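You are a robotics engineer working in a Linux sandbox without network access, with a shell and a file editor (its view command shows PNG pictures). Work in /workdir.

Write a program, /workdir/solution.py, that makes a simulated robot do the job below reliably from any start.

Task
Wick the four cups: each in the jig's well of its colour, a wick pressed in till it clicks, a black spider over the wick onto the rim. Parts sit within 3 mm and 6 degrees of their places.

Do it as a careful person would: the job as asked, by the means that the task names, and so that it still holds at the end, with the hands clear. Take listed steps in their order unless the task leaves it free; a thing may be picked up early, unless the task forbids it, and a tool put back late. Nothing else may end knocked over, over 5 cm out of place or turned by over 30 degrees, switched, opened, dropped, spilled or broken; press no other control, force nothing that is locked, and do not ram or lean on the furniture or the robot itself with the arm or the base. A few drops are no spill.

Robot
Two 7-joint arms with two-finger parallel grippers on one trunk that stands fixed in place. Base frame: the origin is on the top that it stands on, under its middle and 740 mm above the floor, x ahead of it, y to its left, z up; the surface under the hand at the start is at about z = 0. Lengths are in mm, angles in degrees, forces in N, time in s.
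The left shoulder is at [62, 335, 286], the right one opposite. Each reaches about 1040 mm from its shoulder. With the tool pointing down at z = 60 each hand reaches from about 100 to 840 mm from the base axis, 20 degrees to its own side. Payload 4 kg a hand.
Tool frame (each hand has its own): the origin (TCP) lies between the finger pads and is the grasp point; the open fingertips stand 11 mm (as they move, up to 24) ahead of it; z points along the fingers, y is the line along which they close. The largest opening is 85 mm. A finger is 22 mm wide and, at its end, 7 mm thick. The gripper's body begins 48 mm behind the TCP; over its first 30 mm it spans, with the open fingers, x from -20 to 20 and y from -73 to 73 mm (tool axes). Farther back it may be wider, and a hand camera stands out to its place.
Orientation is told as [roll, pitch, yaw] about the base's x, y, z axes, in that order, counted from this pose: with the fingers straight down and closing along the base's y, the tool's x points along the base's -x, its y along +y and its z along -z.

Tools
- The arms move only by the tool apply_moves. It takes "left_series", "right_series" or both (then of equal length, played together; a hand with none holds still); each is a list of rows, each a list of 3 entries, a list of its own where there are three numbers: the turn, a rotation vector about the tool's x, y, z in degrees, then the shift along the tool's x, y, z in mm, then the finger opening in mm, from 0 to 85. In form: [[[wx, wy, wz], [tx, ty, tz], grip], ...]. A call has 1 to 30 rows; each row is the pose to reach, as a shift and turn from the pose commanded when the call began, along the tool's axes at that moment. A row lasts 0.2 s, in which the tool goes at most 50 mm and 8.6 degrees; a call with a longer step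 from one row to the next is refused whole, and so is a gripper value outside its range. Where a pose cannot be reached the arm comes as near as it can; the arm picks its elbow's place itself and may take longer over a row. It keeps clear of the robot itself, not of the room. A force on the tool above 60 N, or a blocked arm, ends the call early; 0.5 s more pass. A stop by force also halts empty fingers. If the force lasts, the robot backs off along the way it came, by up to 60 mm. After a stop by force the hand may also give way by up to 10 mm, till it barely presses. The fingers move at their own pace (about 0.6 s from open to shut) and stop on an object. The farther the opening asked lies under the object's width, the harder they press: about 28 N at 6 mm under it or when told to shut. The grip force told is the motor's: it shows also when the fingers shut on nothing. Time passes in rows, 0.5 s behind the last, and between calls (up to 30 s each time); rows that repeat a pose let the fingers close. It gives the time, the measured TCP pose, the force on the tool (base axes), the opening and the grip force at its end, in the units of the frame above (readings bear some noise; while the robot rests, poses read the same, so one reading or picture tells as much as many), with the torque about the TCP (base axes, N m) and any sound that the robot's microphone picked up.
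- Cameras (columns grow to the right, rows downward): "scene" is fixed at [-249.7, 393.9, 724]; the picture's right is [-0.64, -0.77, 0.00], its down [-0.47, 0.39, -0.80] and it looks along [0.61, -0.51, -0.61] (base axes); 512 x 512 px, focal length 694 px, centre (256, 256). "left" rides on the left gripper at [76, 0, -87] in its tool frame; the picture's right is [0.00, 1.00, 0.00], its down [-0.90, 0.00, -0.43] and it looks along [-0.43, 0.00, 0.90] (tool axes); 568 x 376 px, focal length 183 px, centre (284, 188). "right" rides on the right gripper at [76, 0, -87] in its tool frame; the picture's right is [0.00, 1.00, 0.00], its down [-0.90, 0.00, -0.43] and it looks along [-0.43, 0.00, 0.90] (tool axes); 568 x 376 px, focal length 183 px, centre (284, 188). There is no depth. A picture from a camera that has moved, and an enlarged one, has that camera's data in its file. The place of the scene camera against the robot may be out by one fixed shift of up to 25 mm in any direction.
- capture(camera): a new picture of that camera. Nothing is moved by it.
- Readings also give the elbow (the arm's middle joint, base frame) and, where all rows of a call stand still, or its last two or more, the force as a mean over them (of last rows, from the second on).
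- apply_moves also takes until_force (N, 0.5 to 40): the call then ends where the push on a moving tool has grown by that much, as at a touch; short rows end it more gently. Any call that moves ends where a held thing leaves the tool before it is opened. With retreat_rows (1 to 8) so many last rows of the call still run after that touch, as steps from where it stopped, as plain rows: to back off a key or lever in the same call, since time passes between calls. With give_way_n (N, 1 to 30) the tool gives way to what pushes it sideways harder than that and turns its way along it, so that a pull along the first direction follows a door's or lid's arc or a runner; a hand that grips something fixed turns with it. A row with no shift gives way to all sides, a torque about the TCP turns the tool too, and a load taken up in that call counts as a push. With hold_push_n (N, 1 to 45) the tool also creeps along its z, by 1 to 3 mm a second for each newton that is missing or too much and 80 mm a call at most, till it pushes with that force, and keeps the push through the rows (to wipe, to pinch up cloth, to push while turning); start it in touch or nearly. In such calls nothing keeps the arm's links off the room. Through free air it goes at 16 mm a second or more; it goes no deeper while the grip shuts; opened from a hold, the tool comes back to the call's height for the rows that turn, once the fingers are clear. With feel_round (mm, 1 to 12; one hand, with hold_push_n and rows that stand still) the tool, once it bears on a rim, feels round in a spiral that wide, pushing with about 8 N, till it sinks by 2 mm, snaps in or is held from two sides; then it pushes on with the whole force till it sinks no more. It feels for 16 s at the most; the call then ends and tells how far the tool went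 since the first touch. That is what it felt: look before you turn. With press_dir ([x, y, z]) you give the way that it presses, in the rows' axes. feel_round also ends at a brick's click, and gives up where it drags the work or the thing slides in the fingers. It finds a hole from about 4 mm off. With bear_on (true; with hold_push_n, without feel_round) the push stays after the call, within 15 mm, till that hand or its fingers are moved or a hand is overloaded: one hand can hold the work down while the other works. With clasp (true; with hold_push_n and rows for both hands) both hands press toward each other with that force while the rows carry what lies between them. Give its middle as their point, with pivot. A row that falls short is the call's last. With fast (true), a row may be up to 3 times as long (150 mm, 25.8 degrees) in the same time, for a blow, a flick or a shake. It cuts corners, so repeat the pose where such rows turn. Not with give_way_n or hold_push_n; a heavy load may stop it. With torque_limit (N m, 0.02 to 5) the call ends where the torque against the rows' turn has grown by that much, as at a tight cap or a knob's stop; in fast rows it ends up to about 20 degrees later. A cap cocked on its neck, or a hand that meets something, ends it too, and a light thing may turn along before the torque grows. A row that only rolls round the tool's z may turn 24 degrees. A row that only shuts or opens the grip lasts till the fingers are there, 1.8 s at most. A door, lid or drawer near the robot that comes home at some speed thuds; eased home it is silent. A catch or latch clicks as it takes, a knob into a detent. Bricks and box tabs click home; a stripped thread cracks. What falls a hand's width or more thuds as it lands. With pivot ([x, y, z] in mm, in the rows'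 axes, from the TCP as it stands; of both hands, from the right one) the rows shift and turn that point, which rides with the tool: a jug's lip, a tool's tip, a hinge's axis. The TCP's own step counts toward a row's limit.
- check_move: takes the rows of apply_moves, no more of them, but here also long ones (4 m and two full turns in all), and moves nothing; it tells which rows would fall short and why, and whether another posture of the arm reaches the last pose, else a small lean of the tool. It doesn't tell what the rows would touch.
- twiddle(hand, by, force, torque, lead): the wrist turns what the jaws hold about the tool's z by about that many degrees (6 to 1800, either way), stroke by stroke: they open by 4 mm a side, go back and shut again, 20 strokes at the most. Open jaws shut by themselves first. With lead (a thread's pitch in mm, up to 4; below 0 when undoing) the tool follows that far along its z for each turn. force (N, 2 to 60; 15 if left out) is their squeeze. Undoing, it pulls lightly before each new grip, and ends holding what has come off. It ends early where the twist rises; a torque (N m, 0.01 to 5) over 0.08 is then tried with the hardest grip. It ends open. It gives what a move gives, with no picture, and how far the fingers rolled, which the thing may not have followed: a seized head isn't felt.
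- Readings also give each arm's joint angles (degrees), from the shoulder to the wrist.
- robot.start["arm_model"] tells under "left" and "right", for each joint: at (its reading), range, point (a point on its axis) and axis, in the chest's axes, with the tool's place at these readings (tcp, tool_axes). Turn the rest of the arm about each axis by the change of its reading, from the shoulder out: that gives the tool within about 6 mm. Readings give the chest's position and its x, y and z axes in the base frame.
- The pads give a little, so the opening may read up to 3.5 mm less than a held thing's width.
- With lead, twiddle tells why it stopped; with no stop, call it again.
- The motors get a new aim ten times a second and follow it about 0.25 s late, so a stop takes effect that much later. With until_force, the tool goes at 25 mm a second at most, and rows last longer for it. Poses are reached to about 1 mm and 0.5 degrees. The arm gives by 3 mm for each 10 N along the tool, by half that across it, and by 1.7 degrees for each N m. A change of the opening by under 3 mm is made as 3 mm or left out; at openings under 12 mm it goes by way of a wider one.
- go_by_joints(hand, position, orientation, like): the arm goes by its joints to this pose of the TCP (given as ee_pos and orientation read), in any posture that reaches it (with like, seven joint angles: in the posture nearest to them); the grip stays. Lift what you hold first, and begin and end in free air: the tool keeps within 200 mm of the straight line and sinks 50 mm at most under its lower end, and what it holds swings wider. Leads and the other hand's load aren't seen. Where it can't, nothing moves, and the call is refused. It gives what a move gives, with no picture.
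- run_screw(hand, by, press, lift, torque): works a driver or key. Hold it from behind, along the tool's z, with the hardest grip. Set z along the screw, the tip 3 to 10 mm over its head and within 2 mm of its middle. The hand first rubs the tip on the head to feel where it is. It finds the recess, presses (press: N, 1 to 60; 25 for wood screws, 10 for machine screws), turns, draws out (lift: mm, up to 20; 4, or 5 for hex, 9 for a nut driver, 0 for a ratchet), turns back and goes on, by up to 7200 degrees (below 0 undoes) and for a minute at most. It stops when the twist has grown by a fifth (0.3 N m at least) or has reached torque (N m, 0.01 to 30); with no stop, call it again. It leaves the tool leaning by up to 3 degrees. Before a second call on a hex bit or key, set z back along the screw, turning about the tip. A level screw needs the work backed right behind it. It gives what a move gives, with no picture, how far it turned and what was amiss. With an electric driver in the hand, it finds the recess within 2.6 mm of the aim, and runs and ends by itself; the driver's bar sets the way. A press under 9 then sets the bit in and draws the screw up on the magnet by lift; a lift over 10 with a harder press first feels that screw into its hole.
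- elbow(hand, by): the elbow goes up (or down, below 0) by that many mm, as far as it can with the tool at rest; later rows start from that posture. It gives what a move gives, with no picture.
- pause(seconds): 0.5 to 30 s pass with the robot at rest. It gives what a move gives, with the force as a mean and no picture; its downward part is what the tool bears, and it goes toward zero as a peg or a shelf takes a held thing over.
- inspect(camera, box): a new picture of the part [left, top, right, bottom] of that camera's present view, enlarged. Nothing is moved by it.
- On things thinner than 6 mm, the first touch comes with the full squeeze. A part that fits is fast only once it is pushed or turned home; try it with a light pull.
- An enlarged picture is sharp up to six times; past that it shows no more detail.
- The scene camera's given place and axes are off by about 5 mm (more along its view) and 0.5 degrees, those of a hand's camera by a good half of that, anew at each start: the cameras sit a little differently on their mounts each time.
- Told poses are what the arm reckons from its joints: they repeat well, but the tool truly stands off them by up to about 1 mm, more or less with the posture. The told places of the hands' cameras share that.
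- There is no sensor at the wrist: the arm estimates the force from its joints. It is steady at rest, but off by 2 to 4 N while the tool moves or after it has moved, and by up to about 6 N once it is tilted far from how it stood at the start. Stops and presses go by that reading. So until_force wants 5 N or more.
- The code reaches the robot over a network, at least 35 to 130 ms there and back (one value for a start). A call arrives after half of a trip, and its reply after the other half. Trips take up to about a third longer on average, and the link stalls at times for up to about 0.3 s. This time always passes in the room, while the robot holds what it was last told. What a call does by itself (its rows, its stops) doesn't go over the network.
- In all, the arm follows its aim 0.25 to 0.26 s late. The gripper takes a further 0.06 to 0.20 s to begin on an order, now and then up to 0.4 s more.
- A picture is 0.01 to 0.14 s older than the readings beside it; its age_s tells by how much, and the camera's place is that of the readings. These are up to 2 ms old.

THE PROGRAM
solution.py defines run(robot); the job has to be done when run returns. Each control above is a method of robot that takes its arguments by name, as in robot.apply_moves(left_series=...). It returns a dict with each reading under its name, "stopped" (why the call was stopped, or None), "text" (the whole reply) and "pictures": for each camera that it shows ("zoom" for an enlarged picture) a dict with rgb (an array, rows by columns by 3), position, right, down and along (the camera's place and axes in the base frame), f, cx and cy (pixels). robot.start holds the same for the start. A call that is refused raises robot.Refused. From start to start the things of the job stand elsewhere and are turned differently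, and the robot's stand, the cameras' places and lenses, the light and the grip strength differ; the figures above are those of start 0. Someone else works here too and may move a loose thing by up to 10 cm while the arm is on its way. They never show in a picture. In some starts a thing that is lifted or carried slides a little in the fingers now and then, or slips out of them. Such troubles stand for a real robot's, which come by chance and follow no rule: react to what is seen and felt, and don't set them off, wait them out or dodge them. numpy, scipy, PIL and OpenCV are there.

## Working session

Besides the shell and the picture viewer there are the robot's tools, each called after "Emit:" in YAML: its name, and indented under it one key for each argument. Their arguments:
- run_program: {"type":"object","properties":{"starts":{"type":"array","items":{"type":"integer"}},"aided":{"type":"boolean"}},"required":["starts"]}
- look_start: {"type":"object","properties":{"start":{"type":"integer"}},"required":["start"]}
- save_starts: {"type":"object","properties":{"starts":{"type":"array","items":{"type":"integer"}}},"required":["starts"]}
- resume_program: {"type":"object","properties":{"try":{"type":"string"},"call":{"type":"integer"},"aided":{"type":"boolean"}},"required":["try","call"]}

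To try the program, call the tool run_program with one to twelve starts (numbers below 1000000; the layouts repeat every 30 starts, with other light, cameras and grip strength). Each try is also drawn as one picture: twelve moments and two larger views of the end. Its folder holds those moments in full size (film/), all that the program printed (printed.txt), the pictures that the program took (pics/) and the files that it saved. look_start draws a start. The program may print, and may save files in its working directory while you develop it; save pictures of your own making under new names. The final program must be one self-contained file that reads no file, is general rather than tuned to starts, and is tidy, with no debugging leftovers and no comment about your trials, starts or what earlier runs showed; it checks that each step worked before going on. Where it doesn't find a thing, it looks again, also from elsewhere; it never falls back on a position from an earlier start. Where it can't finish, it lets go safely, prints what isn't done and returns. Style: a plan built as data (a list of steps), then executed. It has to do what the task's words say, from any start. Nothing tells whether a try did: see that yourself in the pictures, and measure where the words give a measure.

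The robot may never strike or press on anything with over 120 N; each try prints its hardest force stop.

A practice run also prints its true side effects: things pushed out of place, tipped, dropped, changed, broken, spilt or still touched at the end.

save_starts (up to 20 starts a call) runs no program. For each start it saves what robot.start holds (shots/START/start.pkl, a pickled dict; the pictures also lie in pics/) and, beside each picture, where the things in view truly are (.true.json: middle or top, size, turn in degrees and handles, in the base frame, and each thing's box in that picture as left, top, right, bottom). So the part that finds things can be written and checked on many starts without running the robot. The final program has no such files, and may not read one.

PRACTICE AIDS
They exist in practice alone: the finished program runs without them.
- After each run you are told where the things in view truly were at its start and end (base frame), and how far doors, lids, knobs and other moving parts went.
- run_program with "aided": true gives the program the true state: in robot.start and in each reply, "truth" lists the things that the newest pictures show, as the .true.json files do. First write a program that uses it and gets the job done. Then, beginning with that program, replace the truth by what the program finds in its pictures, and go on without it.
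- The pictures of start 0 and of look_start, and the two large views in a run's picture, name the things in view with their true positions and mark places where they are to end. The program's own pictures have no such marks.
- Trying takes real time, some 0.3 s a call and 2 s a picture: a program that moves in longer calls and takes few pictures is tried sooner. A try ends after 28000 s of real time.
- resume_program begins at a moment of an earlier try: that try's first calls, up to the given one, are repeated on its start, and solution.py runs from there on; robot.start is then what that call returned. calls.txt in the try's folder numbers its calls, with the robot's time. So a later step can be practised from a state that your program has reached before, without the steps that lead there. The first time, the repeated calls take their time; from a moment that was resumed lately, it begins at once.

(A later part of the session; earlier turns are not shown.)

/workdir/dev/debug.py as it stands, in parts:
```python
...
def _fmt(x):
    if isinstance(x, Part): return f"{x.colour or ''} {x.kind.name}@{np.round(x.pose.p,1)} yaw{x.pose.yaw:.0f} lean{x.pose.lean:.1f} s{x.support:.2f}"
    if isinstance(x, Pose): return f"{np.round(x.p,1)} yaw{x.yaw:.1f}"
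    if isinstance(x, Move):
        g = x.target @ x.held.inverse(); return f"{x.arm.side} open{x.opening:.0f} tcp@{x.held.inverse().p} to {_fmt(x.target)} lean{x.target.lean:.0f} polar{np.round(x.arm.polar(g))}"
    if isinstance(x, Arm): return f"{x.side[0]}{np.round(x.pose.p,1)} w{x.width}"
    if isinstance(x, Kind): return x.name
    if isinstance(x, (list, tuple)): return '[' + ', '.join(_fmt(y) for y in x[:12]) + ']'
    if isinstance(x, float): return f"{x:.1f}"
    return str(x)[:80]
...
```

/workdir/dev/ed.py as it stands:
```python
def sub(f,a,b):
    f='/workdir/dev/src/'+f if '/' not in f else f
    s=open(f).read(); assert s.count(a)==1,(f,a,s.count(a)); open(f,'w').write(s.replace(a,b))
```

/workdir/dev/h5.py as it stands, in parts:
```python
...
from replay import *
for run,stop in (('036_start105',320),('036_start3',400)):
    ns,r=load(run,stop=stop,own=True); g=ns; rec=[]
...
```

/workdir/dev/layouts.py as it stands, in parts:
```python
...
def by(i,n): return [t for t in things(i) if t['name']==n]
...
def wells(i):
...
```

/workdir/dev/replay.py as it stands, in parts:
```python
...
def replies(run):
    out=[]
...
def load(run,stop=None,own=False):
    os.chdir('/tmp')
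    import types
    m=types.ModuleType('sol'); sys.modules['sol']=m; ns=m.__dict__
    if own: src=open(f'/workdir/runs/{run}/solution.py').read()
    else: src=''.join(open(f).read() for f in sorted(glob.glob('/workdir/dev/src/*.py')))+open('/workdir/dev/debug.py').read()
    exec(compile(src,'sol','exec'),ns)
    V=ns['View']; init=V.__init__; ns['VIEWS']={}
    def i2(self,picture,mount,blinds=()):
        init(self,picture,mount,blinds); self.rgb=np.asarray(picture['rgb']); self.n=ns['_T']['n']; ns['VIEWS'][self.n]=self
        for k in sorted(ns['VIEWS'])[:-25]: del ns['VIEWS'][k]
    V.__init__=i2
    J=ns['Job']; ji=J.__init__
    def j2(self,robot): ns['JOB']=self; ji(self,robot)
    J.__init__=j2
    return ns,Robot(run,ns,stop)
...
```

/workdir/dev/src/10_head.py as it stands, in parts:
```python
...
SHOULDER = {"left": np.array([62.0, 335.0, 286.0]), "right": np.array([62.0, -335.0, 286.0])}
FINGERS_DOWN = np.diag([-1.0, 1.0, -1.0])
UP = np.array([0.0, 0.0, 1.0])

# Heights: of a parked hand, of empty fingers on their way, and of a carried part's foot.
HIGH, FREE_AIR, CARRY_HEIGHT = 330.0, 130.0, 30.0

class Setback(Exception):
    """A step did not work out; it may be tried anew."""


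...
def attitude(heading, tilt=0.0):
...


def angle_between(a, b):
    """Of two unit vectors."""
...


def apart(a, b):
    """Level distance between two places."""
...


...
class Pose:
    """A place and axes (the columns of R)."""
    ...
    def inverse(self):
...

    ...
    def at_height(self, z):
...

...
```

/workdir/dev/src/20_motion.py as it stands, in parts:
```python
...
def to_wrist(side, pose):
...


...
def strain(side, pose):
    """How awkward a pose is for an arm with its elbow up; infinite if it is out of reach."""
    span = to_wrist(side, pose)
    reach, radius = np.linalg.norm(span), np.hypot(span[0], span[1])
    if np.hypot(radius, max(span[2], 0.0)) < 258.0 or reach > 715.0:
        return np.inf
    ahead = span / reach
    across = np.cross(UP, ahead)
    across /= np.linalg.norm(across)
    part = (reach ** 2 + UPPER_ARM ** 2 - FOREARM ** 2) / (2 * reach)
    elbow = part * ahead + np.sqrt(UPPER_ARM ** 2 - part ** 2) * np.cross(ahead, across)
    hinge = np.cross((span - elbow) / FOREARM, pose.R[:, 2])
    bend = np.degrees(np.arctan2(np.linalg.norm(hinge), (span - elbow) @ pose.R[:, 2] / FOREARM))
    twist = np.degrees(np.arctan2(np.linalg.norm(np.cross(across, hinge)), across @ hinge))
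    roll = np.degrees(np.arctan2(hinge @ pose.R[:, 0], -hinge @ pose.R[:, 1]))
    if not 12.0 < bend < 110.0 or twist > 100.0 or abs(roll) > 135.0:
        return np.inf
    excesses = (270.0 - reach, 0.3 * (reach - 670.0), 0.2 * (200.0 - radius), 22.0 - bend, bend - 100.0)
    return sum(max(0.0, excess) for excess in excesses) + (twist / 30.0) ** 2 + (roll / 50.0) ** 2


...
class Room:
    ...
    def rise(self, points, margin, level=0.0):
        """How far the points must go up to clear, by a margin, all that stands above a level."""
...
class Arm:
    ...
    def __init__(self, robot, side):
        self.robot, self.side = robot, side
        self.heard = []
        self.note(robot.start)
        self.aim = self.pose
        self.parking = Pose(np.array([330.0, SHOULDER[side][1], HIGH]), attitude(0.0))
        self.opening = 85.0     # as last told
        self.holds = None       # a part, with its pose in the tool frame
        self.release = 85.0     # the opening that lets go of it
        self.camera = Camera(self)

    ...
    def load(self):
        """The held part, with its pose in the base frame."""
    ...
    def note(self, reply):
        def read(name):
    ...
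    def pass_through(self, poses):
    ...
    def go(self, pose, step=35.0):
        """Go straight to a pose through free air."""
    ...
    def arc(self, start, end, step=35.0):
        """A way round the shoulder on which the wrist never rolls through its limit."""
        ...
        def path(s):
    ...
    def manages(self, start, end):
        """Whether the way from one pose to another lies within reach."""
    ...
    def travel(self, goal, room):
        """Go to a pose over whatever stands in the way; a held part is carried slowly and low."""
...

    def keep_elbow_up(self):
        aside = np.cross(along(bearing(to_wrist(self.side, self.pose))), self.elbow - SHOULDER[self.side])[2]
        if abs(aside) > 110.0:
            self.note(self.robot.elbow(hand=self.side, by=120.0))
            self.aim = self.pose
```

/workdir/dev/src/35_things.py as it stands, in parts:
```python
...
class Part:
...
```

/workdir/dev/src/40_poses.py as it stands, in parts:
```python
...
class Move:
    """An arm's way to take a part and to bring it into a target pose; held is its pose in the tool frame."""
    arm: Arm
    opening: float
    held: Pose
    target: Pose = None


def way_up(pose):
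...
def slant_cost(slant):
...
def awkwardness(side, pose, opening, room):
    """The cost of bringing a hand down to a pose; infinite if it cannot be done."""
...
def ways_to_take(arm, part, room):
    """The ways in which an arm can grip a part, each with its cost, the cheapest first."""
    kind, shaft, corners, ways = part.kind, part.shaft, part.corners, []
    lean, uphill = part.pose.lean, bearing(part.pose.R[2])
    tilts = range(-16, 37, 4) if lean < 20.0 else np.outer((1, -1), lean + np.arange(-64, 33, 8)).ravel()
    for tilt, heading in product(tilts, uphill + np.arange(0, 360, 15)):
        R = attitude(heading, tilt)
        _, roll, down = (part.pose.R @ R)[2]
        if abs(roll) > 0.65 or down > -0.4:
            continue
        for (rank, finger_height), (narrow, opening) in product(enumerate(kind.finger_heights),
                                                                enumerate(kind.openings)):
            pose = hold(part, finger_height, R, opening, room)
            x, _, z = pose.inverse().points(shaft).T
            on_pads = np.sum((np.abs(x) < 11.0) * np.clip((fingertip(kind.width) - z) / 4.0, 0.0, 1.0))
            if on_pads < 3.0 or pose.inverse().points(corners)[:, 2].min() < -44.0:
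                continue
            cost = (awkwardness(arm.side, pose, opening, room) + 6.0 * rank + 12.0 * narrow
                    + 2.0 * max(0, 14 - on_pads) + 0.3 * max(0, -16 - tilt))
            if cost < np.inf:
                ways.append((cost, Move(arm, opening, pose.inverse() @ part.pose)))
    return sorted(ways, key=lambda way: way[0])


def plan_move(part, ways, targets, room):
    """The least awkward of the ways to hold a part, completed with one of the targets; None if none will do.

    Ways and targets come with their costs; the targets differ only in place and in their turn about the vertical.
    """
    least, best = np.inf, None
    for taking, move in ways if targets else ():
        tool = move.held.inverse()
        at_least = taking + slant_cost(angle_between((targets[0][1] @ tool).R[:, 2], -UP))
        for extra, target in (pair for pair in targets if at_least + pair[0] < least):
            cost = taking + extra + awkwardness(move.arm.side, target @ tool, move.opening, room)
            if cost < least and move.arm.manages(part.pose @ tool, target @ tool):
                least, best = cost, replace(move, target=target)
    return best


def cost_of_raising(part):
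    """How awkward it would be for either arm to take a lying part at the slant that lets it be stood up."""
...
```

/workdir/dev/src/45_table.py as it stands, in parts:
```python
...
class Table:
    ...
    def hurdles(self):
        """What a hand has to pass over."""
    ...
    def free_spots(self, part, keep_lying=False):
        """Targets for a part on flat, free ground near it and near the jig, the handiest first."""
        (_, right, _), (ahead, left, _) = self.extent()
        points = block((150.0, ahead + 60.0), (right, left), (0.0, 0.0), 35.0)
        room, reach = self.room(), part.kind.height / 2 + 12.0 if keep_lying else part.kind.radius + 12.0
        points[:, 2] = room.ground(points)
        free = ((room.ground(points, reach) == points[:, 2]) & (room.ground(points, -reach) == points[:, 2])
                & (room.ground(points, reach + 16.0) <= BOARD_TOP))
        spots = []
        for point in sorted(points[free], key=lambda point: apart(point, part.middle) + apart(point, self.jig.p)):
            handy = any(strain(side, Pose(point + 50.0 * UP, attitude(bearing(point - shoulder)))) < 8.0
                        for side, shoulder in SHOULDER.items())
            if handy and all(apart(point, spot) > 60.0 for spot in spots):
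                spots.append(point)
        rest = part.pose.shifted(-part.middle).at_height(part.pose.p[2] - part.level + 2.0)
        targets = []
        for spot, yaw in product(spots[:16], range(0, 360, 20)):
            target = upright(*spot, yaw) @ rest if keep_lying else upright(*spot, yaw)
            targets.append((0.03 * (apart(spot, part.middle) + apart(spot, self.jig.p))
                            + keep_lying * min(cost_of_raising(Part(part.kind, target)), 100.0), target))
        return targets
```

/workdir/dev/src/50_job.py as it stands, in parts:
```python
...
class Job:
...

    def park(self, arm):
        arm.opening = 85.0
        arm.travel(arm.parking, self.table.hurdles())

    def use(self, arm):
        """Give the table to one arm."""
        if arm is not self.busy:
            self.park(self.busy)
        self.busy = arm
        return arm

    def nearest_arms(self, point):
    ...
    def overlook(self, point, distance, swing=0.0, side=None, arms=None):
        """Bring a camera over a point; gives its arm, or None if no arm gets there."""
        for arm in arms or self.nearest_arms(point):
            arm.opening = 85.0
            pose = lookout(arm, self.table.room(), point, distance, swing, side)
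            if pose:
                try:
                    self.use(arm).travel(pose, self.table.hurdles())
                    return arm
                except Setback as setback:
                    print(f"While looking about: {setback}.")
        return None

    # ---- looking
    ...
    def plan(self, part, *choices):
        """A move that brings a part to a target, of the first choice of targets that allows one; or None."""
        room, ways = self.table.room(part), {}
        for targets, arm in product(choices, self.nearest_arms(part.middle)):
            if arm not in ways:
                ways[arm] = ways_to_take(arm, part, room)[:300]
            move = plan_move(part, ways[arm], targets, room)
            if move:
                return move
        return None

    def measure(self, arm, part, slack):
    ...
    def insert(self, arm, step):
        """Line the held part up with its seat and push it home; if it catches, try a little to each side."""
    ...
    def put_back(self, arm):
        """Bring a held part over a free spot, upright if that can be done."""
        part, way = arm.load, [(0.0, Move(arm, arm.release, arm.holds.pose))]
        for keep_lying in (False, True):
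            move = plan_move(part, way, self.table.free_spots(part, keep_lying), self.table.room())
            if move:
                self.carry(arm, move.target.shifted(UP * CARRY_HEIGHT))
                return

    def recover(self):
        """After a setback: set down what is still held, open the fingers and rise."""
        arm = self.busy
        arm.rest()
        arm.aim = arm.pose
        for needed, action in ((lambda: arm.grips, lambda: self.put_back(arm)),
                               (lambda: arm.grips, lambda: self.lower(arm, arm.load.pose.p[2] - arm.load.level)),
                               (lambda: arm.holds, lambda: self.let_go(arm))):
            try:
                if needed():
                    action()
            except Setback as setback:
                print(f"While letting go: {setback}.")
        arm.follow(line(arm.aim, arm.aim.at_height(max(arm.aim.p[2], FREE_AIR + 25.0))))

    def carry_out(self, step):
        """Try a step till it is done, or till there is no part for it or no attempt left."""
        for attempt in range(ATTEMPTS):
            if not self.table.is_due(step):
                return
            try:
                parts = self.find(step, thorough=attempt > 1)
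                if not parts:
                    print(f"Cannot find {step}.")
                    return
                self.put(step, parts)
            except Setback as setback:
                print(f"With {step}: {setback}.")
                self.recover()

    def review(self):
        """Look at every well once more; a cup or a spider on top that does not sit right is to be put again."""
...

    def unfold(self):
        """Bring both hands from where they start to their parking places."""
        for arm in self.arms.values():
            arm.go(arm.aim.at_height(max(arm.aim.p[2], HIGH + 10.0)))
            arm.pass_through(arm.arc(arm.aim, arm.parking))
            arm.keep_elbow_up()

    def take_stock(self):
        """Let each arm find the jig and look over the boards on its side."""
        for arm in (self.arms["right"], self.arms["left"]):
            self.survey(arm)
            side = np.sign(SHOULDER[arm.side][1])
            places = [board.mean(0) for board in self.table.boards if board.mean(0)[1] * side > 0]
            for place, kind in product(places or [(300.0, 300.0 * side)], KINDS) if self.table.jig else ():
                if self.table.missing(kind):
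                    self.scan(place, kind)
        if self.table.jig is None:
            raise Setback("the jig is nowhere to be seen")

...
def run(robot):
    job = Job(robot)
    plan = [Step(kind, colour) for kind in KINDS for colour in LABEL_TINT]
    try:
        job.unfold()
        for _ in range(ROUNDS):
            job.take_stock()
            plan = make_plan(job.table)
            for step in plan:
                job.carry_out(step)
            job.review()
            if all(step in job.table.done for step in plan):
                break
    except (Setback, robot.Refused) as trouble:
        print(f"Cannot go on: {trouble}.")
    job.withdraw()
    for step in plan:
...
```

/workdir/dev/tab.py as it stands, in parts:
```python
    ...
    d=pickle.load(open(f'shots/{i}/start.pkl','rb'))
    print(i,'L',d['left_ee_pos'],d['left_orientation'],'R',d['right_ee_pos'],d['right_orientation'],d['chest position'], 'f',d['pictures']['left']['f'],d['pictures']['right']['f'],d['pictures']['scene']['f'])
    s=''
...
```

```bash
cd /workdir; cat dev/pl.py; cat dev/pl2.py; cat dev/layouts.py | head -50; ls shots | head -40; ls shots/0; grep -h "out of reach" -r runs/*/printed.txt | sort | uniq -c | sort -rn | head -5
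```

```text
import sys,time,pickle,glob
for f in sorted(glob.glob('/workdir/dev/src/*.py')): exec(open(f).read())
np.set_printoptions(suppress=True,linewidth=200,precision=1)
K={k.name:k for k in KINDS}
P=lambda p:None if p is None else Pose(np.array(p[0]),np.array(p[1]))
def mkjob(run):
    s=run.split('_start')[1]
    st=pickle.load(open(glob.glob(f'/workdir/runs/01[34]_start{s}/state*.pkl')[0],'rb'))
    j=Job.__new__(Job); j.table=t=Table(); j.arms={}
    for side in SHOULDER:
        a=Arm.__new__(Arm); a.side=side; a.joints=np.zeros(7); j.arms[side]=a
    j.busy=j.arms[st['busy']]
    t.jig,t.leaflet,t.boards,t.wells=P(st['jig']),P(st['leaflet']),[np.array(b) for b in st['boards']],st['wells']
    t.done=[Step(K[k],c) for k,c,_ in st['seated']]
    return j
if __name__=='__main__':
  kind=K[sys.argv[1]]
  for run,L in pickle.load(open(f'/workdir/dev/found_{kind.name}.pkl','rb')).items():
    j=mkjob(run); t=j.table
    t.loose=distinct([Part(kind,Pose(p,R),c,s) for p,R,c,s in L])
    for part in t.loose:
        t0=time.time(); step=Step(kind,list(t.wells)[0]); seat=t.seat(step)
        if kind is not CUP: t.done=[s for s in t.done if s.kind is CUP]
        direct=[(0.0,seat@upright(0,0,0,y)) for y in np.arange(0,360,kind.period or 15.)] if not part.lies else []
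        m=j.plan(part,direct,t.free_spots(part),t.free_spots(part,True))
        rel=t.jig.inverse().points(part.middle)
        d='NONE'
        if m:
            g=part.pose@m.held.inverse(); h=m.target@m.held.inverse()
            d=f"{m.arm.side[0]} open{m.opening:.0f} tcp{m.held.inverse().p} from{np.round(m.arm.polar(g))} roll{g.R[2,1]:.2f} to {'seat' if apart(m.target.p,seat.p)<1 else np.round(m.target.p)} L{m.target.lean:.0f} {np.round(m.arm.polar(h))}"
        print(run[:3],f'{time.time()-t0:.1f}s rel{np.round(rel)} L{part.pose.lean:.0f}',d,flush=True)
import sys; sys.argv+=['']; __name__='x'
exec(open('/workdir/dev/pl.py').read())
from collections import Counter
from PIL import Image
kind=K[sys.argv[1]]; ims=[]
for run,L in pickle.load(open(f'/workdir/dev/found_{kind.name}.pkl','rb')).items():
    j=mkjob(run); t=j.table
    t.loose=distinct([Part(kind,Pose(p,R),c,s) for p,R,c,s in L])
    if kind is not CUP: t.done=[s for s in t.done if s.kind is CUP]
    im=cv2.applyColorMap(np.clip(t.room().maps[0]*2.5,0,255).astype(np.uint8),cv2.COLORMAP_JET)[200:800,80:480,::-1].transpose(1,0,2)[::-1,::-1].copy()
    cv2.putText(im,run,(5,15),0,.5,(255,255,255)); ims.append(im)
    for part in t.loose:
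        if not part.lies: continue
        room=t.room(part)
        for arm in j.nearest_arms(part.middle):
            c=Counter(); shaft=part.shaft
            for tilt,heading in product(range(-104,105,8),range(0,360,15)):
                R=attitude(heading,tilt); _,roll,down=(part.pose.R@R)[2]
                if abs(roll)>.65 or down>-.4: continue
                for fh,op in product(kind.finger_heights,kind.openings):
                    pose=hold(part,fh,R,op,room); x,_,z=pose.inverse().points(shaft).T
                    on=np.sum((np.abs(x)<11)&(z<fingertip(kind.width)-2.5))
                    if on<5: c['pads']+=1
                    elif strain(arm.side,pose)==np.inf: c['strain']+=1
                    elif awkwardness(arm.side,pose,op,room)==np.inf: c['room']+=1
                    else: c['ok']+=1
            print(run[:3],np.round(part.pose.p),np.round(part.pose.points(UP*kind.height)),arm.side,dict(c),len(t.free_spots(part)),len(t.free_spots(part,True)))
W=np.vstack([np.hstack((ims+[0*ims[0]]*3)[k:k+3]) for k in range(0,len(ims),3)]); Image.fromarray(W).save('/workdir/dev/m.png')
import json,numpy as np
def things(i):
    T={}
    for c in ('scene','left','right'):
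        for t in json.load(open(f'/workdir/shots/{i}/pics/000_{c}.true.json'))['things']:
            T[(t['name'],tuple(t['centre']))]=t
    return list(T.values())
def by(i,n): return [t for t in things(i) if t['name']==n]
def rz(a):
    a=np.radians(a);return np.array([[np.cos(a),-np.sin(a)],[np.sin(a),np.cos(a)]])
def wells(i):
    j=by(i,'wicking jig')[0];return [np.array(j['centre'][:2])+rz(j['yaw'])@[x,8] for x in(-117,-39,39,117)]
0
1
10
11
12
13
14
15
16
17
18
19
2
20
21
22
23
24
25
26
27
28
29
3
30
31
39
4
5
6
7
8
9
pics
start.pkl
     72 While looking about: the left hand: out of reach.
      7 With the wick for the purple well: the left hand: out of reach.
      6 With the wick for the teal well: the left hand: out of reach.
      6 With the wick for the pink well: the left hand: out of reach.
      6 With the wick for the orange well: the left hand: out of reach.
```

```bash
cd /workdir; python3 - <<'E'
import sys,pickle; sys.path.insert(0,'dev')
from layouts import *
np.set_printoptions(suppress=True,linewidth=200,precision=0)
for i in range(30):
    try:
        W=np.array(wells(i))
    except Exception as e: print(i,'?');continue
    d=lambda p:np.min(np.linalg.norm(W-p,axis=1))
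    cb=by(i,'cup board'); wb=by(i,'wick board')
    s=pickle.load(open(f'shots/{i}/start.pkl','rb'))
    print(i,'wells y',W[:,1].min().round(),W[:,1].max().round(),'x',W[:,0].min().round(),W[:,0].max().round(),'d parkL %.0f baseL %.0f parkR %.0f baseR %.0f'%(d([330,335]),d([60,330]),d([330,-335]),d([60,-330])),'cb',cb and cb[0]['centre'][:2],'wb',wb and wb[0]['centre'][:2],'start',np.array(s['left_ee_pos']),np.array(s['right_ee_pos']))
E
```

```text
0 wells y -162.0 -15.0 x 194.0 376.0 d parkL 353 baseL 468 parkR 220 baseR 215 cb [339.0, 244.0] wb [340.0, -352.0] start [543.  26. 286.] [ 491. -449.  311.]
1 wells y -164.0 70.0 x 283.0 283.0 d parkL 269 baseL 343 parkR 177 baseR 278 cb [334.0, 232.0] wb [340.0, -352.0] start [543.  25. 300.] [ 484. -389.  291.]
2 wells y 109.0 166.0 x 144.0 371.0 d parkL 209 baseL 184 parkR 446 baseR 503 cb [291.0, 398.0] wb [290.0, -202.0] start [476. 262. 301.] [367. -80. 356.]
3 wells y -46.0 150.0 x 170.0 297.0 d parkL 187 baseL 297 parkR 331 baseR 305 cb [328.0, 343.0] wb [340.0, -252.0] start [432. 156. 338.] [ 493. -230.  305.]
4 wells y -18.0 180.0 x 203.0 327.0 d parkL 155 baseL 306 parkR 341 baseR 343 cb [329.0, 389.0] wb [340.0, -202.0] start [412. 205. 330.] [ 444. -119.  317.]
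5 wells y -93.0 34.0 x 135.0 331.0 d parkL 301 baseL 396 parkR 311 baseR 248 cb [348.0, 241.0] wb [346.0, -351.0] start [543.  -7. 290.] [ 501. -428.  300.]
6 wells y -164.0 70.0 x 233.0 233.0 d parkL 282 baseL 312 parkR 197 baseR 240 cb [280.0, 250.0] wb [295.0, -348.0] start [540.  63. 312.] [ 449. -494.  284.]
7 wells y 43.0 43.0 x 200.0 434.0 d parkL 293 baseL 319 parkR 379 baseR 398 cb [323.0, 296.0] wb [340.0, -302.0] start [436. 146. 260.] [ 410. -210.  345.]
8 wells y -114.0 120.0 x 283.0 283.0 d parkL 220 baseL 306 parkR 226 baseR 310 cb [333.0, 304.0] wb [340.0, -302.0] start [443. 124. 281.] [ 463. -285.  270.]
9 wells y -89.0 -12.0 x 182.0 403.0 d parkL 355 baseL 436 parkR 282 baseR 270 cb [346.0, 193.0] wb [340.0, -402.0] start [542. -36. 334.] [ 466. -424.  253.]
10 wells y 24.0 56.0 x 127.0 359.0 d parkL 304 baseL 282 parkR 360 baseR 392 cb [288.0, 290.0] wb [297.0, -302.0] start [448. 105. 265.] [ 500. -310.  307.]
11 wells y -87.0 60.0 x 151.0 333.0 d parkL 328 baseL 285 parkR 248 baseR 361 cb [291.0, 292.0] wb [285.0, -295.0] start [535.  93. 266.] [ 440. -319.  300.]
12 wells y -164.0 70.0 x 233.0 233.0 d parkL 282 baseL 312 parkR 197 baseR 240 cb [] wb [291.0, -348.0] start [544.  -3. 328.] [ 470. -539.  289.]
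13 wells y -129.0 34.0 x 157.0 326.0 d parkL 347 baseL 312 parkR 207 baseR 331 cb [325.0, 253.0] wb [352.0, -345.0] start [538.  81. 312.] [ 467. -483.  292.]
14 wells y -164.0 70.0 x 233.0 233.0 d parkL 282 baseL 312 parkR 197 baseR 240 cb [] wb [293.0, -354.0] start [544.   7. 326.] [ 399. -472.  298.]
15 wells y -114.0 120.0 x 233.0 233.0 d parkL 236 baseL 272 parkR 241 baseR 277 cb [293.0, 289.0] wb [290.0, -302.0] start [362. 103. 355.] [ 491. -428.  307.]
16 wells y 107.0 107.0 x 91.0 325.0 d parkL 228 baseL 225 parkR 442 baseR 438 cb [222.0, 385.0] wb [240.0, -202.0] start [488. 239. 267.] [ 442. -128.  314.]
17 wells y -85.0 -49.0 x 199.0 430.0 d parkL 396 baseL 438 parkR 268 baseR 281 cb [341.0, 235.0] wb [345.0, -361.0] start [538.  78. 337.] [ 428. -336.  252.]
18 wells y -111.0 45.0 x 145.0 319.0 d parkL 290 baseL 385 parkR 290 baseR 234 cb [338.0, 233.0] wb [346.0, -350.0] start [460.  -1. 358.] [ 418. -348.  331.]
19 wells y -114.0 120.0 x 233.0 233.0 d parkL 236 baseL 272 parkR 241 baseR 277 cb [283.0, 290.0] wb [290.0, -302.0] start [443. 122. 254.] [ 467. -279.  342.]
20 wells y -164.0 70.0 x 183.0 183.0 d parkL 303 baseL 288 parkR 225 baseR 207 cb [232.0, 232.0] wb [236.0, -354.0] start [376. -25. 272.] [ 443. -573.  336.]
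21 wells y -78.0 -25.0 x 186.0 414.0 d parkL 384 baseL 377 parkR 271 baseR 330 cb [329.0, 248.0] wb [353.0, -343.0] start [376.  11. 274.] [ 409. -357.  307.]
22 wells y -1.0 72.0 x 184.0 407.0 d parkL 274 baseL 353 parkR 365 baseR 352 cb [344.0, 397.0] wb [340.0, -202.0] start [398. 232. 288.] [ 500. -212.  297.]
23 wells y -219.0 7.0 x 260.0 321.0 d parkL 328 baseL 415 parkR 136 baseR 229 cb [335.0, 194.0] wb [340.0, -402.0] start [540. -49. 292.] [ 417. -440.  335.]
24 wells y -18.0 39.0 x 149.0 376.0 d parkL 300 baseL 359 parkR 352 baseR 324 cb [273.0, 290.0] wb [290.0, -302.0] start [441. 129. 269.] [ 373. -268.  350.]
25 wells y -164.0 70.0 x 183.0 183.0 d parkL 303 baseL 288 parkR 225 baseR 207 cb [] wb [240.0, -352.0] start [376. -23. 349.] [ 424. -594.  318.]
26 wells y -103.0 81.0 x 193.0 337.0 d parkL 289 baseL 282 parkR 232 baseR 358 cb [272.0, 275.0] wb [290.0, -302.0] start [448. 107. 297.] [ 467. -278.  341.]
27 wells y -164.0 70.0 x 283.0 283.0 d parkL 269 baseL 343 parkR 177 baseR 278 cb [317.0, 249.0] wb [350.0, -351.0] start [452.  80. 291.] [ 465. -491.  304.]
28 wells y 16.0 32.0 x 170.0 403.0 d parkL 314 baseL 317 parkR 356 baseR 378 cb [346.0, 290.0] wb [340.0, -302.0] start [443. 122. 268.] [ 466. -280.  310.]
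29 wells y -203.0 -49.0 x 223.0 400.0 d parkL 399 baseL 413 parkR 150 baseR 320 cb [336.0, 195.0] wb [340.0, -402.0] start [539. -73. 290.] [ 435. -614.  262.]
```

```bash
cd /workdir; cp -r dev/src dev/src_v2a; python3 - <<'E'
exec(open('/workdir/dev/ed.py').read())
sub('10_head.py','''FINGERS_DOWN = np''','''PARKING = {"left": np.array([330.0, 420.0, 330.0]), "right": np.array([330.0, -420.0, 330.0])}
OTHER = {"left": "right", "right": "left"}
FINGERS_DOWN = np''')
sub('10_head.py','''# Heights: of a parked hand, of empty fingers on their way, and of a carried part's foot.''','''# Heights: of a hand that surveys the table, of empty fingers on their way, and of a carried part's foot.''')
sub('20_motion.py','''    """How awkward a pose is for an arm with its elbow up; infinite if it is out of reach."""
    span = to_wrist(side, pose)
    reach, radius = np.linalg.norm(span), np.hypot(span[0], span[1])
    if np.hypot(radius, max(span[2], 0.0)) < 258.0 or reach > 715.0:
        return np.inf
''','''    """How awkward a pose is for an arm with its elbow up; infinite if it is out of reach or near the parked arm."""
    span = to_wrist(side, pose)
    reach, radius = np.linalg.norm(span), np.hypot(span[0], span[1])
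    gap = min(apart(point, place[OTHER[side]])
              for point in (pose.p, SHOULDER[side] + span) for place in (SHOULDER, PARKING))
    if np.hypot(radius, max(span[2], 0.0)) < 258.0 or reach > 715.0 or gap < 165.0:
        return np.inf
''')
sub('20_motion.py','''        self.parking = Pose(np.array([330.0, SHOULDER[side][1], HIGH]), attitude(0.0))
''','''        self.parking = Pose(PARKING[side], attitude(0.0))
        self.parked_joints = None
''')
sub('20_motion.py','''    def keep_elbow_up(self):''','''    def unfold(self):
        """Go from where the hand starts to its parking place."""
        self.go(self.aim.at_height(max(self.aim.p[2], HIGH + 10.0)))
        self.pass_through(self.arc(self.aim, self.parking))
        self.keep_elbow_up()
        self.parked_joints = self.joints

    def park(self, room):
        """Go to the parking place; if the arm has got into a corner, by its joints."""
        self.opening = 85.0
        try:
            self.travel(self.parking, room)
        except Setback:
            self.note(self.robot.go_by_joints(hand=self.side, position=self.parking.p.tolist(),
                                              orientation=[0.0, 0.0, 180.0], like=self.parked_joints.tolist()))
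            self.aim = self.pose

    def keep_elbow_up(self):''')
E
python3 - <<'E'
import sys; sys.path.insert(0,'/workdir/dev')
from replay import *
L=replies('036_start3')
for n,name,kw,rep in L[:9]:
    print(n,name,rep.get('left_ee_pos'),rep.get('left_orientation'),rep.get('left_joint angles'),rep.get('right_ee_pos'),rep.get('right_orientation'),rep.get('right_joint angles'))
E
```

```text
0 start [432.1, 155.7, 338.5] [0.0, 0.0, 0.0] [-15.2, 23.5, -60.4, 83.3, 20.4, 84.9, 135.1] [492.6, -230.2, 305.3] [0.0, -0.1, 0.0] [-25.9, 32.6, -66.2, 82.3, 29.7, 84.1, 140.2]
1 capture None None None None None None
2 capture None None None None None None
3 apply_moves [432.1, 155.4, 340.0] [0.0, 0.1, 0.0] [-15.2, 23.5, -60.5, 83.1, 20.3, 85.2, 135.1] [492.6, -230.1, 305.3] [0.0, -0.1, 0.0] [-25.9, 32.6, -66.2, 82.2, 29.7, 84.1, 140.2]
4 apply_moves [330.1, 335.1, 329.9] [-0.1, 0.0, -179.6] [-32.8, -5.0, -28.2, 106.4, -2.4, 78.0, 4.8] [492.6, -230.2, 305.3] [0.0, -0.1, 0.0] [-25.9, 32.6, -66.2, 82.2, 29.7, 84.1, 140.2]
5 apply_moves [330.1, 334.7, 329.8] [-0.1, 0.0, -179.8] [-32.8, -5.0, -28.3, 106.4, -2.3, 78.0, 4.9] [492.4, -229.9, 340.1] [0.0, -0.1, 0.0] [-25.3, 31.2, -66.8, 77.0, 28.5, 89.5, 141.8]
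6 apply_moves [330.1, 334.7, 329.8] [-0.1, 0.0, -179.8] [-32.8, -5.0, -28.3, 106.4, -2.3, 78.0, 4.9] [329.9, -335.4, 330.1] [-0.2, 0.0, 179.8] [-40.4, -5.3, -34.4, 106.2, -3.3, 78.2, 6.5]
7 apply_moves [330.1, 334.8, 329.9] [-0.1, 0.0, -179.8] [-32.8, -5.0, -28.3, 106.4, -2.3, 78.0, 4.9] [329.9, -59.5, 330.0] [0.1, 8.0, 179.8] [1.6, 13.2, -59.4, 94.6, 18.9, 75.3, -64.4]
8 pause [330.1, 334.7, 329.8] [-0.1, 0.0, -179.8] [-32.8, -5.0, -28.3, 106.4, -2.3, 78.0, 4.9] [329.6, -60.0, 330.0] [0.0, 8.0, 179.8] [1.4, 13.0, -59.4, 94.7, 18.7, 75.2, -64.2]
```

```bash
cd /workdir; python3 - <<'E'
exec(open('/workdir/dev/ed.py').read())
sub('40_poses.py','''    held: Pose
    target: Pose = None
''','''    held: Pose
    cost: float = 0.0
    target: Pose = None
''')
sub('40_poses.py','''    """The ways in which an arm can grip a part, each with its cost, the cheapest first."""''','''    """The ways in which an arm can grip a part, the cheapest first."""''')
sub('40_poses.py','''                ways.append((cost, Move(arm, opening, pose.inverse() @ part.pose)))
    return sorted(ways, key=lambda way: way[0])


def plan_move(part, ways, targets, room):
    """The least awkward of the ways to hold a part, completed with one of the targets; None if none will do.

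    Ways and targets come with their costs; the targets differ only in place and in their turn about the vertical.
    """
    least, best = np.inf, None
    for taking, move in ways if targets else ():
        tool = move.held.inverse()
        at_least = taking + slant_cost(angle_between((targets[0][1] @ tool).R[:, 2], -UP))
        for extra, target in (pair for pair in targets if at_least + pair[0] < least):
            cost = taking + extra + awkwardness(move.arm.side, target @ tool, move.opening, room)
            if cost < least and move.arm.manages(part.pose @ tool, target @ tool):
                least, best = cost, replace(move, target=target)
    return best
''','''                ways.append(Move(arm, opening, pose.inverse() @ part.pose, cost))
    return sorted(ways, key=lambda way: way.cost)


def plan_move(part, ways, targets, room, best=None):
    """The least awkward of the ways to hold a part, completed with one of the targets, if it beats the best so far.

    The targets come with their costs; they differ only in place and in their turn about the vertical.
    """
    least = best.cost if best else np.inf
    for way in ways if targets else ():
        tool = way.held.inverse()
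        at_least = way.cost + slant_cost(angle_between((targets[0][1] @ tool).R[:, 2], -UP))
        for extra, target in (pair for pair in targets if at_least + pair[0] < least):
            cost = way.cost + extra + awkwardness(way.arm.side, target @ tool, way.opening, room)
            if cost < least and way.arm.manages(part.pose @ tool, target @ tool):
                least, best = cost, replace(way, cost=cost, target=target)
    return best
''')
sub('50_job.py','''    def park(self, arm):
        arm.opening = 85.0
        arm.travel(arm.parking, self.table.hurdles())

    def use(self, arm):
        """Give the table to one arm."""
        if arm is not self.busy:
            self.park(self.busy)
''','''    def use(self, arm):
        """Give the table to one arm."""
        if arm is not self.busy:
            self.busy.park(self.table.hurdles())
''')
sub('50_job.py','''                    print(f"While looking about: {setback}.")
''','''                    print(f"While looking about: {setback}.")
                    self.recover()
''')
sub('50_job.py','''        """A move that brings a part to a target, of the first choice of targets that allows one; or None."""
        room, ways = self.table.room(part), {}
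        for targets, arm in product(choices, self.nearest_arms(part.middle)):
            if arm not in ways:
                ways[arm] = ways_to_take(arm, part, room)[:300]
            move = plan_move(part, ways[arm], targets, room)
            if move:
                return move
        return None
''','''        """A move that brings a part to a target, or None; later choices count only if the earlier are awkward."""
        room, ways, move = self.table.room(part), {}, None
        for targets, arm in product(choices, self.nearest_arms(part.middle)):
            if move and move.cost < DETOUR:
                break
            if arm not in ways:
                ways[arm] = ways_to_take(arm, part, room)[:300]
            move = plan_move(part, ways[arm], targets, room, move)
        return move
''')
sub('50_job.py','''        part, way = arm.load, [(0.0, Move(arm, arm.release, arm.holds.pose))]''','''        part, way = arm.load, [Move(arm, arm.release, arm.holds.pose)]''')
sub('50_job.py','''        """After a setback: set down what is still held, open the fingers and rise."""''','''        """After a setback: set down what is still held, open the fingers, rise and leave the table."""''')
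sub('50_job.py','''FREE_AIR + 25.0))))
''','''FREE_AIR + 25.0))))
        arm.park(self.table.hurdles())
''')
sub('50_job.py','''    def unfold(self):
        """Bring both hands from where they start to their parking places."""
        for arm in self.arms.values():
            arm.go(arm.aim.at_height(max(arm.aim.p[2], HIGH + 10.0)))
            arm.pass_through(arm.arc(arm.aim, arm.parking))
            arm.keep_elbow_up()

''','')
sub('50_job.py','''            self.recover()
            self.park(self.busy)
''','''            self.recover()
''')
sub('50_job.py','''        job.unfold()
''','''        for arm in job.arms.values():
            arm.unfold()
''')
sub('45_table.py','''            targets.append((0.03 *''','''            targets.append((DETOUR + 0.03 *''')
sub('10_head.py','''

class Setback''','''
# How awkward a pose has to be for it to be worth setting a part down on the way.
DETOUR = 60.0


class Setback''')
sub('/workdir/dev/debug.py','''return f"{x.arm.side} open''','''return f"cost{x.cost:.0f} {x.arm.side} open''')
sub('/workdir/dev/pl.py','''d=f"{m.arm.side[0]} open''','''d=f"cost{m.cost:.0f} {m.arm.side[0]} open''')
E
(timeout 560 python3 dev/pl.py wick > /tmp/w.txt 2>&1 &  timeout 560 python3 dev/pl.py cup > /tmp/c.txt 2>&1; wait); cat /tmp/w.txt /tmp/c.txt
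```

```text
015 1.7s rel[-0. 83. 45.] L0 cost0 r open24 tcp[ 0. -0. 88.] from[331.  35.  87.   3.   0.] roll0.01 to seat L0 [449.  46. 107.  -2.  -0.]
016 5.9s rel[  91. -117.    7.] L95 cost89 l open24 tcp[-14.7   7.1  34.3] from[418. -52.  24. 127.   0.] roll0.00 to [ 273. -205.   20.] L95 [552. -66.  33. -39.   0.]
016 2.7s rel[  37. -132.    7.] L94 cost93 r open24 tcp[ -7.4 -15.9  31.1] from[411.  66.  25.  56.   8.] roll0.00 to [ 297. -158.   20.] L94 [303.  36.  35. -33.   8.]
017 6.9s rel[160. 145.   9.] L100 cost72 l open24 tcp[-15.7 -10.8  68.8] from[591. -52.  24. -41.  -0.] roll0.00 to [427. -85.  20.] L100 [508. -43.  26. -50.  -0.]
017 0.8s rel[29. 36. 39.] L96 NONE
017 3.4s rel[133.  80.   6.] L95 cost118 l open13 tcp[ -9.8 -13.1  14.7] from[613. -62.  25. -29.   8.] roll-0.00 to [429. -85.  12.] L95 [578. -51.  27. -40.   8.]
017 2.2s rel[-56. -29.  39.] L95 cost84 r open24 tcp[  2.2 -21.2  75.4] from[371.  70.  57. -35.  -8.] roll0.00 to [441.  72.  12.] L95 [455.  40.  27.  36.  -8.]
018 1.5s rel[-42.  67.  22.] L116 cost137 l open24 tcp[ -9.8 -14.9   4.9] from[476. -65.  56.  45.   0.] roll-0.00 to [374.  42.  44.] L116 [416. -43.  58. -17.   0.]
018 2.4s rel[-179.  104.   10.] L89 cost83 l open24 tcp[-12.4 -17.2  75.5] from[610. -67.  32. 122.  -0.] roll-0.00 to [392.  -2.  12.] L89 [416. -39.  34. -45.  -0.]
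018 3.5s rel[-38. 119.   6.] L94 cost82 l open24 tcp[-10.6 -13.4  34.5] from[486. -74.  24. -44.  -0.] roll0.00 to [378.  39.  12.] L94 [398. -42.  26. -15.  -0.]
019 3.3s rel[95. 86.  6.] L94 cost96 l open24 tcp[16.7  4.5 11.5] from[636. -66.  26.   4.  16.] roll0.00 to [310. -46.  12.] L94 [508. -63.  28. -39.  16.]
020 1.9s rel[-122.  -64.   46.] L0 cost2 r open24 tcp[-0.3  0.6 88.7] from[306.  19.  89.  -3.   4.] roll0.00 to seat L0 [253.  30. 108.  -5.   4.]
020 2.0s rel[-18. -25.  78.] L0 cost2 r open24 tcp[-0.7 -0.1 88.7] from[350.  39. 121.   5.   4.] roll-0.01 to seat L0 [253.  31. 108.   5.   4.]
020 1.4s rel[-37. -34.  35.] L85 cost107 l open24 tcp[-17.4 -14.6  24.1] from[574. -62.  56.   3.  -0.] roll-0.00 to [178. -82.  12.] L85 [413. -73.  37. -25.  -0.]
026 2.3s rel[-6. 75. 23.] L74 cost122 l open24 tcp[-10.8   1.   27.7] from[615. -56.  28. -46.   1.] roll0.25 to [ 413. -203.   12.] L74 [665. -50.  29. -33.   1.]
029 1.6s rel[-42.  67.  22.] L116 cost137 l open24 tcp[16.6 -6.4  5.1] from[476. -65.  56.  45.   0.] roll0.00 to [374.  42.  43.] L116 [416. -43.  57. -17.   0.]
029 3.7s rel[-38. 118.   7.] L95 cost82 l open24 tcp[  6.4 -15.3  34.5] from[486. -74.  24. -43.   0.] roll-0.00 to [378.  39.  12.] L95 [398. -42.  26. -15.   0.]
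029 3.1s rel[-179.  104.   11.] L90 cost83 l open24 tcp[-10.2 -18.1  75.2] from[610. -67.  32. 122.   0.] roll0.00 to [392.  -2.  12.] L90 [416. -39.  33. -45.   0.]
029 2.4s rel[51. -0. 65.] L27 cost7 r open24 tcp[-1.   0.  88.9] from[503.  76. 104.  25.  21.] roll-0.00 to seat L0 [338.  42. 108.   6.  -5.]
021 0.9s rel[126.  76.  26.] L90 cost226 r open59 tcp[12.6  9.2 62.6] from[445.  90.  40. -58. -32.] roll0.50 to [183.  91.   0.] L0 [555. 104.  63.  52.  58.]
021 1.1s rel[121. 173.  37.] L13 cost8 l open66 tcp[-1.5 -3.5 57.6] from[268. -36.  65.  41.   7.] roll-0.00 to seat L0 [540. -77.  72.  12.  20.]
021 1.5s rel[206.  16.  31.] L1 cost1 l open66 tcp[ 0.  -0.  55.1] from[421. -37.  56. -13.   1.] roll-0.02 to seat L0 [434. -80.  69.  -2.  -0.]
022 1.5s rel[-95. -88.  32.] L1 cost0 l open66 tcp[ 0.   0.  55.1] from[387. -42.  57. -10.  -1.] roll0.00 to seat L0 [488. -46.  69.  -2.   0.]
022 1.5s rel[ -94. -167.   35.] L2 cost1 l open66 tcp[ 0.   0.  55.1] from[329. -37.  60.   9.   0.] roll-0.03 to seat L0 [488. -46.  69.   2.   0.]
022 1.4s rel[-173. -175.   39.] L1 cost1 l open66 tcp[ 0.  -0.  55.1] from[371. -26.  64.   7.  -0.] roll-0.01 to seat L0 [488. -46.  69.   1.   0.]
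023 4.9s rel[ -13. -138.   25.] L90 cost80 r open66 tcp[11.   1.2 42.1] from[ 530.   66.   36. -133.    8.] roll-0.00 to [148. 146.  28.] L90 [489.  80.  39.  13.   8.]
023 1.4s rel[-95. -88.  32.] L0 cost1 l open66 tcp[ 0.   0.  55.1] from[344. -31.  57.  30.  -0.] roll0.00 to seat L0 [434. -37.  69.   2.  -0.]
023 1.4s rel[-165. -127.   30.] L1 cost1 l open66 tcp[-0.  -0.  55.1] from[368. -20.  55.  20.  -1.] roll-0.02 to seat L0 [434. -37.  69.  -6.  -0.]
024 1.4s rel[-173.   62.   51.] L67 cost72 r open66 tcp[ 9.6  3.7 52.3] from[525.  60.  69. -46.   0.] roll0.00 to [413.  70.  25.] L67 [507.  45.  55.  49.   0.]
024 1.1s rel[-184.  123.   30.] L1 cost2 l open66 tcp[-0.   0.  55.1] from[392. -30.  55.  38.   0.] roll-0.00 to seat L0 [345. -50.  69. -51.   0.]
024 6.7s rel[-3. 89. 25.] L90 cost78 r open66 tcp[-9.3 -6.1 45.1] from[425.  42.  36. 118.  -0.] roll-0.00 to [410.  72.  28.] L90 [509.  46.  39.  55.  -0.]
025 1.5s rel[-95.  50.  63.] L1 cost0 l open66 tcp[-0.   0.  55.1] from[385. -47.  88. -15.  -1.] roll0.00 to seat L0 [345. -50.  69.  -7.   0.]
025 1.4s rel[-206.  112.   38.] L1 cost0 l open66 tcp[-0.   0.  55.1] from[368. -29.  63.   1.  -0.] roll-0.01 to seat L0 [345. -50.  69.  14.   0.]
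025 1.5s rel[-26.  35.  61.] L1 cost1 l open66 tcp[ 0.   0.  55.1] from[433. -55.  86. -14.  -0.] roll0.01 to seat L0 [345. -50.  69.  19.   0.]
032 1.1s rel[205.  15.  32.] L0 cost0 l open66 tcp[-0.  -0.  55.1] from[419. -36.  57.  -1.   0.] roll-0.00 to seat L0 [434. -80.  69.   6.  -0.]
032 0.9s rel[127.  76.  26.] L89 NONE
032 1.1s rel[121. 174.  36.] L13 cost7 l open66 tcp[ 3.1 -2.2 57.6] from[266. -36.  64.  41.   7.] roll0.00 to seat L0 [543. -80.  72.   3.  20.]
032 1.0s rel[186.  64.  31.] L2 cost32 l open59 tcp[-2.  -1.2 56.9] from[419. -32.  58.  33.  11.] roll-0.02 to seat L0 [500. -81.  71.  -5.  12.]
033 2.3s rel[ -13. -138.   26.] L90 cost130 r open66 tcp[-4.4 10.1 48. ] from[596.  73.  37.  40.   8.] roll0.00 to [125.  99.  28.] L90 [504.  74.  39. -41.   8.]
033 1.4s rel[-165. -127.   31.] L1 cost0 l open66 tcp[ 0.   0.  55.1] from[366. -19.  56.  13.  -1.] roll-0.00 to seat L0 [434. -37.  69.   3.  -0.]
033 1.1s rel[-96. -88.  30.] L1 cost6 l open66 tcp[-0.  -0.  55.1] from[346. -32.  56. -39.   0.] roll-0.00 to seat L0 [434. -37.  69.  -2.   0.]
033 1.1s rel[ -86. -139.   32.] L0 cost27 l open59 tcp[-0.1  0.8 55.8] from[321. -27.  58. -12.   4.] roll0.00 to seat L0 [456. -37.  70.   1.   4.]
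034 6.3s rel[-3. 88. 24.] L90 cost78 r open66 tcp[ 4.5 10.2 45.1] from[425.  42.  36. 118.  -0.] roll0.00 to [410.  72.  28.] L90 [509.  46.  39.  55.  -0.]
034 1.4s rel[-173.   63.   52.] L68 cost129 r open66 tcp[ -4.5 -10.2  28.3] from[587.  45.  61. -36.  25.] roll-0.24 to [148.  37.  25.] L68 [504.  71.  46.  17.  25.]
034 1.0s rel[-184.  123.   30.] L0 cost2 l open66 tcp[-0.   0.  55.1] from[389. -31.  55.  42.  -0.] roll0.00 to seat L0 [345. -50.  69. -47.   0.]
034 1.0s rel[-211.   13.   35.] L1 cost3 l open66 tcp[-0.7 -0.4 55.8] from[309. -39.  61. -17.   5.] roll-0.00 to seat L0 [358. -53.  70. -52.   4.]
035 1.5s rel[-95. -88.  32.] L1 cost0 l open66 tcp[-0.   0.  55.1] from[391. -43.  57.   6.  -0.] roll-0.01 to seat L0 [488. -46.  69.  -6.   0.]
035 1.5s rel[ -94. -165.   37.] L1 cost1 l open66 tcp[-0.  -0.  55.1] from[322. -37.  62.   5.  -1.] roll-0.01 to seat L0 [488. -46.  69.   6.   0.]
035 1.5s rel[-173. -175.   38.] L1 cost1 l open66 tcp[ 0.   0.  55.1] from[375. -26.  63.   5.   0.] roll-0.01 to seat L0 [488. -46.  69.  -7.   0.]
```

```bash
cd /workdir; python3 - <<'E'
exec(open('/workdir/dev/ed.py').read())
sub('45_table.py','''                            + keep_lying * min(cost_of_raising(Part(part.kind, target)), 100.0), target))''','''                            + keep_lying * (80.0 + min(cost_of_raising(Part(part.kind, target)), 100.0)), target))''')
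E
(timeout 560 python3 dev/pl.py wick > /tmp/w.txt 2>&1 &  timeout 560 python3 dev/pl.py cup > /tmp/c.txt 2>&1; wait); cat /tmp/w.txt /tmp/c.txt | grep -v "to seat"
```

```text
016 5.9s rel[  91. -117.    7.] L95 cost169 l open24 tcp[-14.7   7.1  34.3] from[418. -52.  24. 127.   0.] roll0.00 to [ 273. -205.   20.] L95 [552. -66.  33. -39.   0.]
016 2.7s rel[  37. -132.    7.] L94 cost164 r open24 tcp[ -9.2 -19.9  78.8] from[346.  41.  26.  82. -16.] roll0.00 to [ 252. -195.    8.] L0 [512.  65.  87.  20.  78.]
017 6.9s rel[160. 145.   9.] L100 cost152 l open24 tcp[-15.7 -10.8  68.8] from[591. -52.  24. -41.  -0.] roll0.00 to [427. -85.  20.] L100 [508. -43.  26. -50.  -0.]
017 0.8s rel[29. 36. 39.] L96 NONE
017 3.5s rel[133.  80.   6.] L95 cost198 l open13 tcp[ -9.8 -13.1  14.7] from[613. -62.  25. -29.   8.] roll-0.00 to [429. -85.  12.] L95 [578. -51.  27. -40.   8.]
017 2.2s rel[-56. -29.  39.] L95 cost164 r open24 tcp[  2.2 -21.2  75.4] from[371.  70.  57. -35.  -8.] roll0.00 to [441.  72.  12.] L95 [455.  40.  27.  36.  -8.]
018 1.5s rel[-42.  67.  22.] L116 cost217 l open24 tcp[ -9.8 -14.9   4.9] from[476. -65.  56.  45.   0.] roll-0.00 to [374.  42.  44.] L116 [416. -43.  58. -17.   0.]
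018 2.4s rel[-179.  104.   10.] L89 cost163 l open24 tcp[-12.4 -17.2  75.5] from[610. -67.  32. 122.  -0.] roll-0.00 to [392.  -2.  12.] L89 [416. -39.  34. -45.  -0.]
018 3.5s rel[-38. 119.   6.] L94 cost162 l open24 tcp[-10.6 -13.4  34.5] from[486. -74.  24. -44.  -0.] roll0.00 to [378.  39.  12.] L94 [398. -42.  26. -15.  -0.]
019 3.3s rel[95. 86.  6.] L94 cost176 l open24 tcp[16.7  4.5 11.5] from[636. -66.  26.   4.  16.] roll0.00 to [310. -46.  12.] L94 [508. -63.  28. -39.  16.]
020 1.3s rel[-37. -34.  35.] L85 cost187 l open24 tcp[-17.4 -14.6  24.1] from[574. -62.  56.   3.  -0.] roll-0.00 to [178. -82.  12.] L85 [413. -73.  37. -25.  -0.]
026 2.2s rel[-6. 75. 23.] L74 cost150 r open24 tcp[-12.7  -2.1  38.5] from[ 548.   41.   32. -138.  -38.] roll0.48 to [ 378. -159.    0.] L0 [435.   4.  39. -55.  34.]
029 1.6s rel[-42.  67.  22.] L116 cost217 l open24 tcp[16.6 -6.4  5.1] from[476. -65.  56.  45.   0.] roll0.00 to [374.  42.  43.] L116 [416. -43.  57. -17.   0.]
029 3.7s rel[-38. 118.   7.] L95 cost162 l open24 tcp[  6.4 -15.3  34.5] from[486. -74.  24. -43.   0.] roll-0.00 to [378.  39.  12.] L95 [398. -42.  26. -15.   0.]
029 3.2s rel[-179.  104.   11.] L90 cost163 l open24 tcp[-10.2 -18.1  75.2] from[610. -67.  32. 122.   0.] roll0.00 to [392.  -2.  12.] L90 [416. -39.  33. -45.   0.]
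021 0.9s rel[126.  76.  26.] L90 cost226 r open59 tcp[12.6  9.2 62.6] from[445.  90.  40. -58. -32.] roll0.50 to [183.  91.   0.] L0 [555. 104.  63.  52.  58.]
023 5.1s rel[ -13. -138.   25.] L90 cost160 r open66 tcp[11.   1.2 42.1] from[ 530.   66.   36. -133.    8.] roll-0.00 to [148. 146.  28.] L90 [489.  80.  39.  13.   8.]
024 1.3s rel[-173.   62.   51.] L67 cost103 r open66 tcp[ 7.1  2.8 56.9] from[443.  73.  69. -58. -24.] roll0.00 to [150.   9.   0.] L0 [571.  70.  57.  -9.  43.]
024 6.4s rel[-3. 89. 25.] L90 cost145 r open66 tcp[-8.9 -2.9 54.6] from[581.  30.  34. 130. -32.] roll-0.26 to [ 416. -127.    0.] L0 [571.  56.  55.  42.  58.]
032 0.8s rel[127.  76.  26.] L89 NONE
033 1.9s rel[ -13. -138.   26.] L90 cost207 l open66 tcp[-13.5  10.   60.8] from[281.   9.  41. -76. -24.] roll0.50 to [344. 358.   8.] L0 [574.  14.  69.   9.  66.]
034 6.0s rel[-3. 88. 24.] L90 cost136 r open66 tcp[ 5.9  7.3 54.6] from[582.  30.  34. 130. -32.] roll-0.26 to [ 416. -127.    0.] L0 [592.  54.  55.  37.  58.]
034 1.2s rel[-173.   63.   52.] L68 cost149 l open66 tcp[-10.7 -13.3  43.6] from[416. -60.  71.  62. -13.] roll-0.46 to [316. 246.   8.] L0 [511.  -4.  52.  16.  52.]
```

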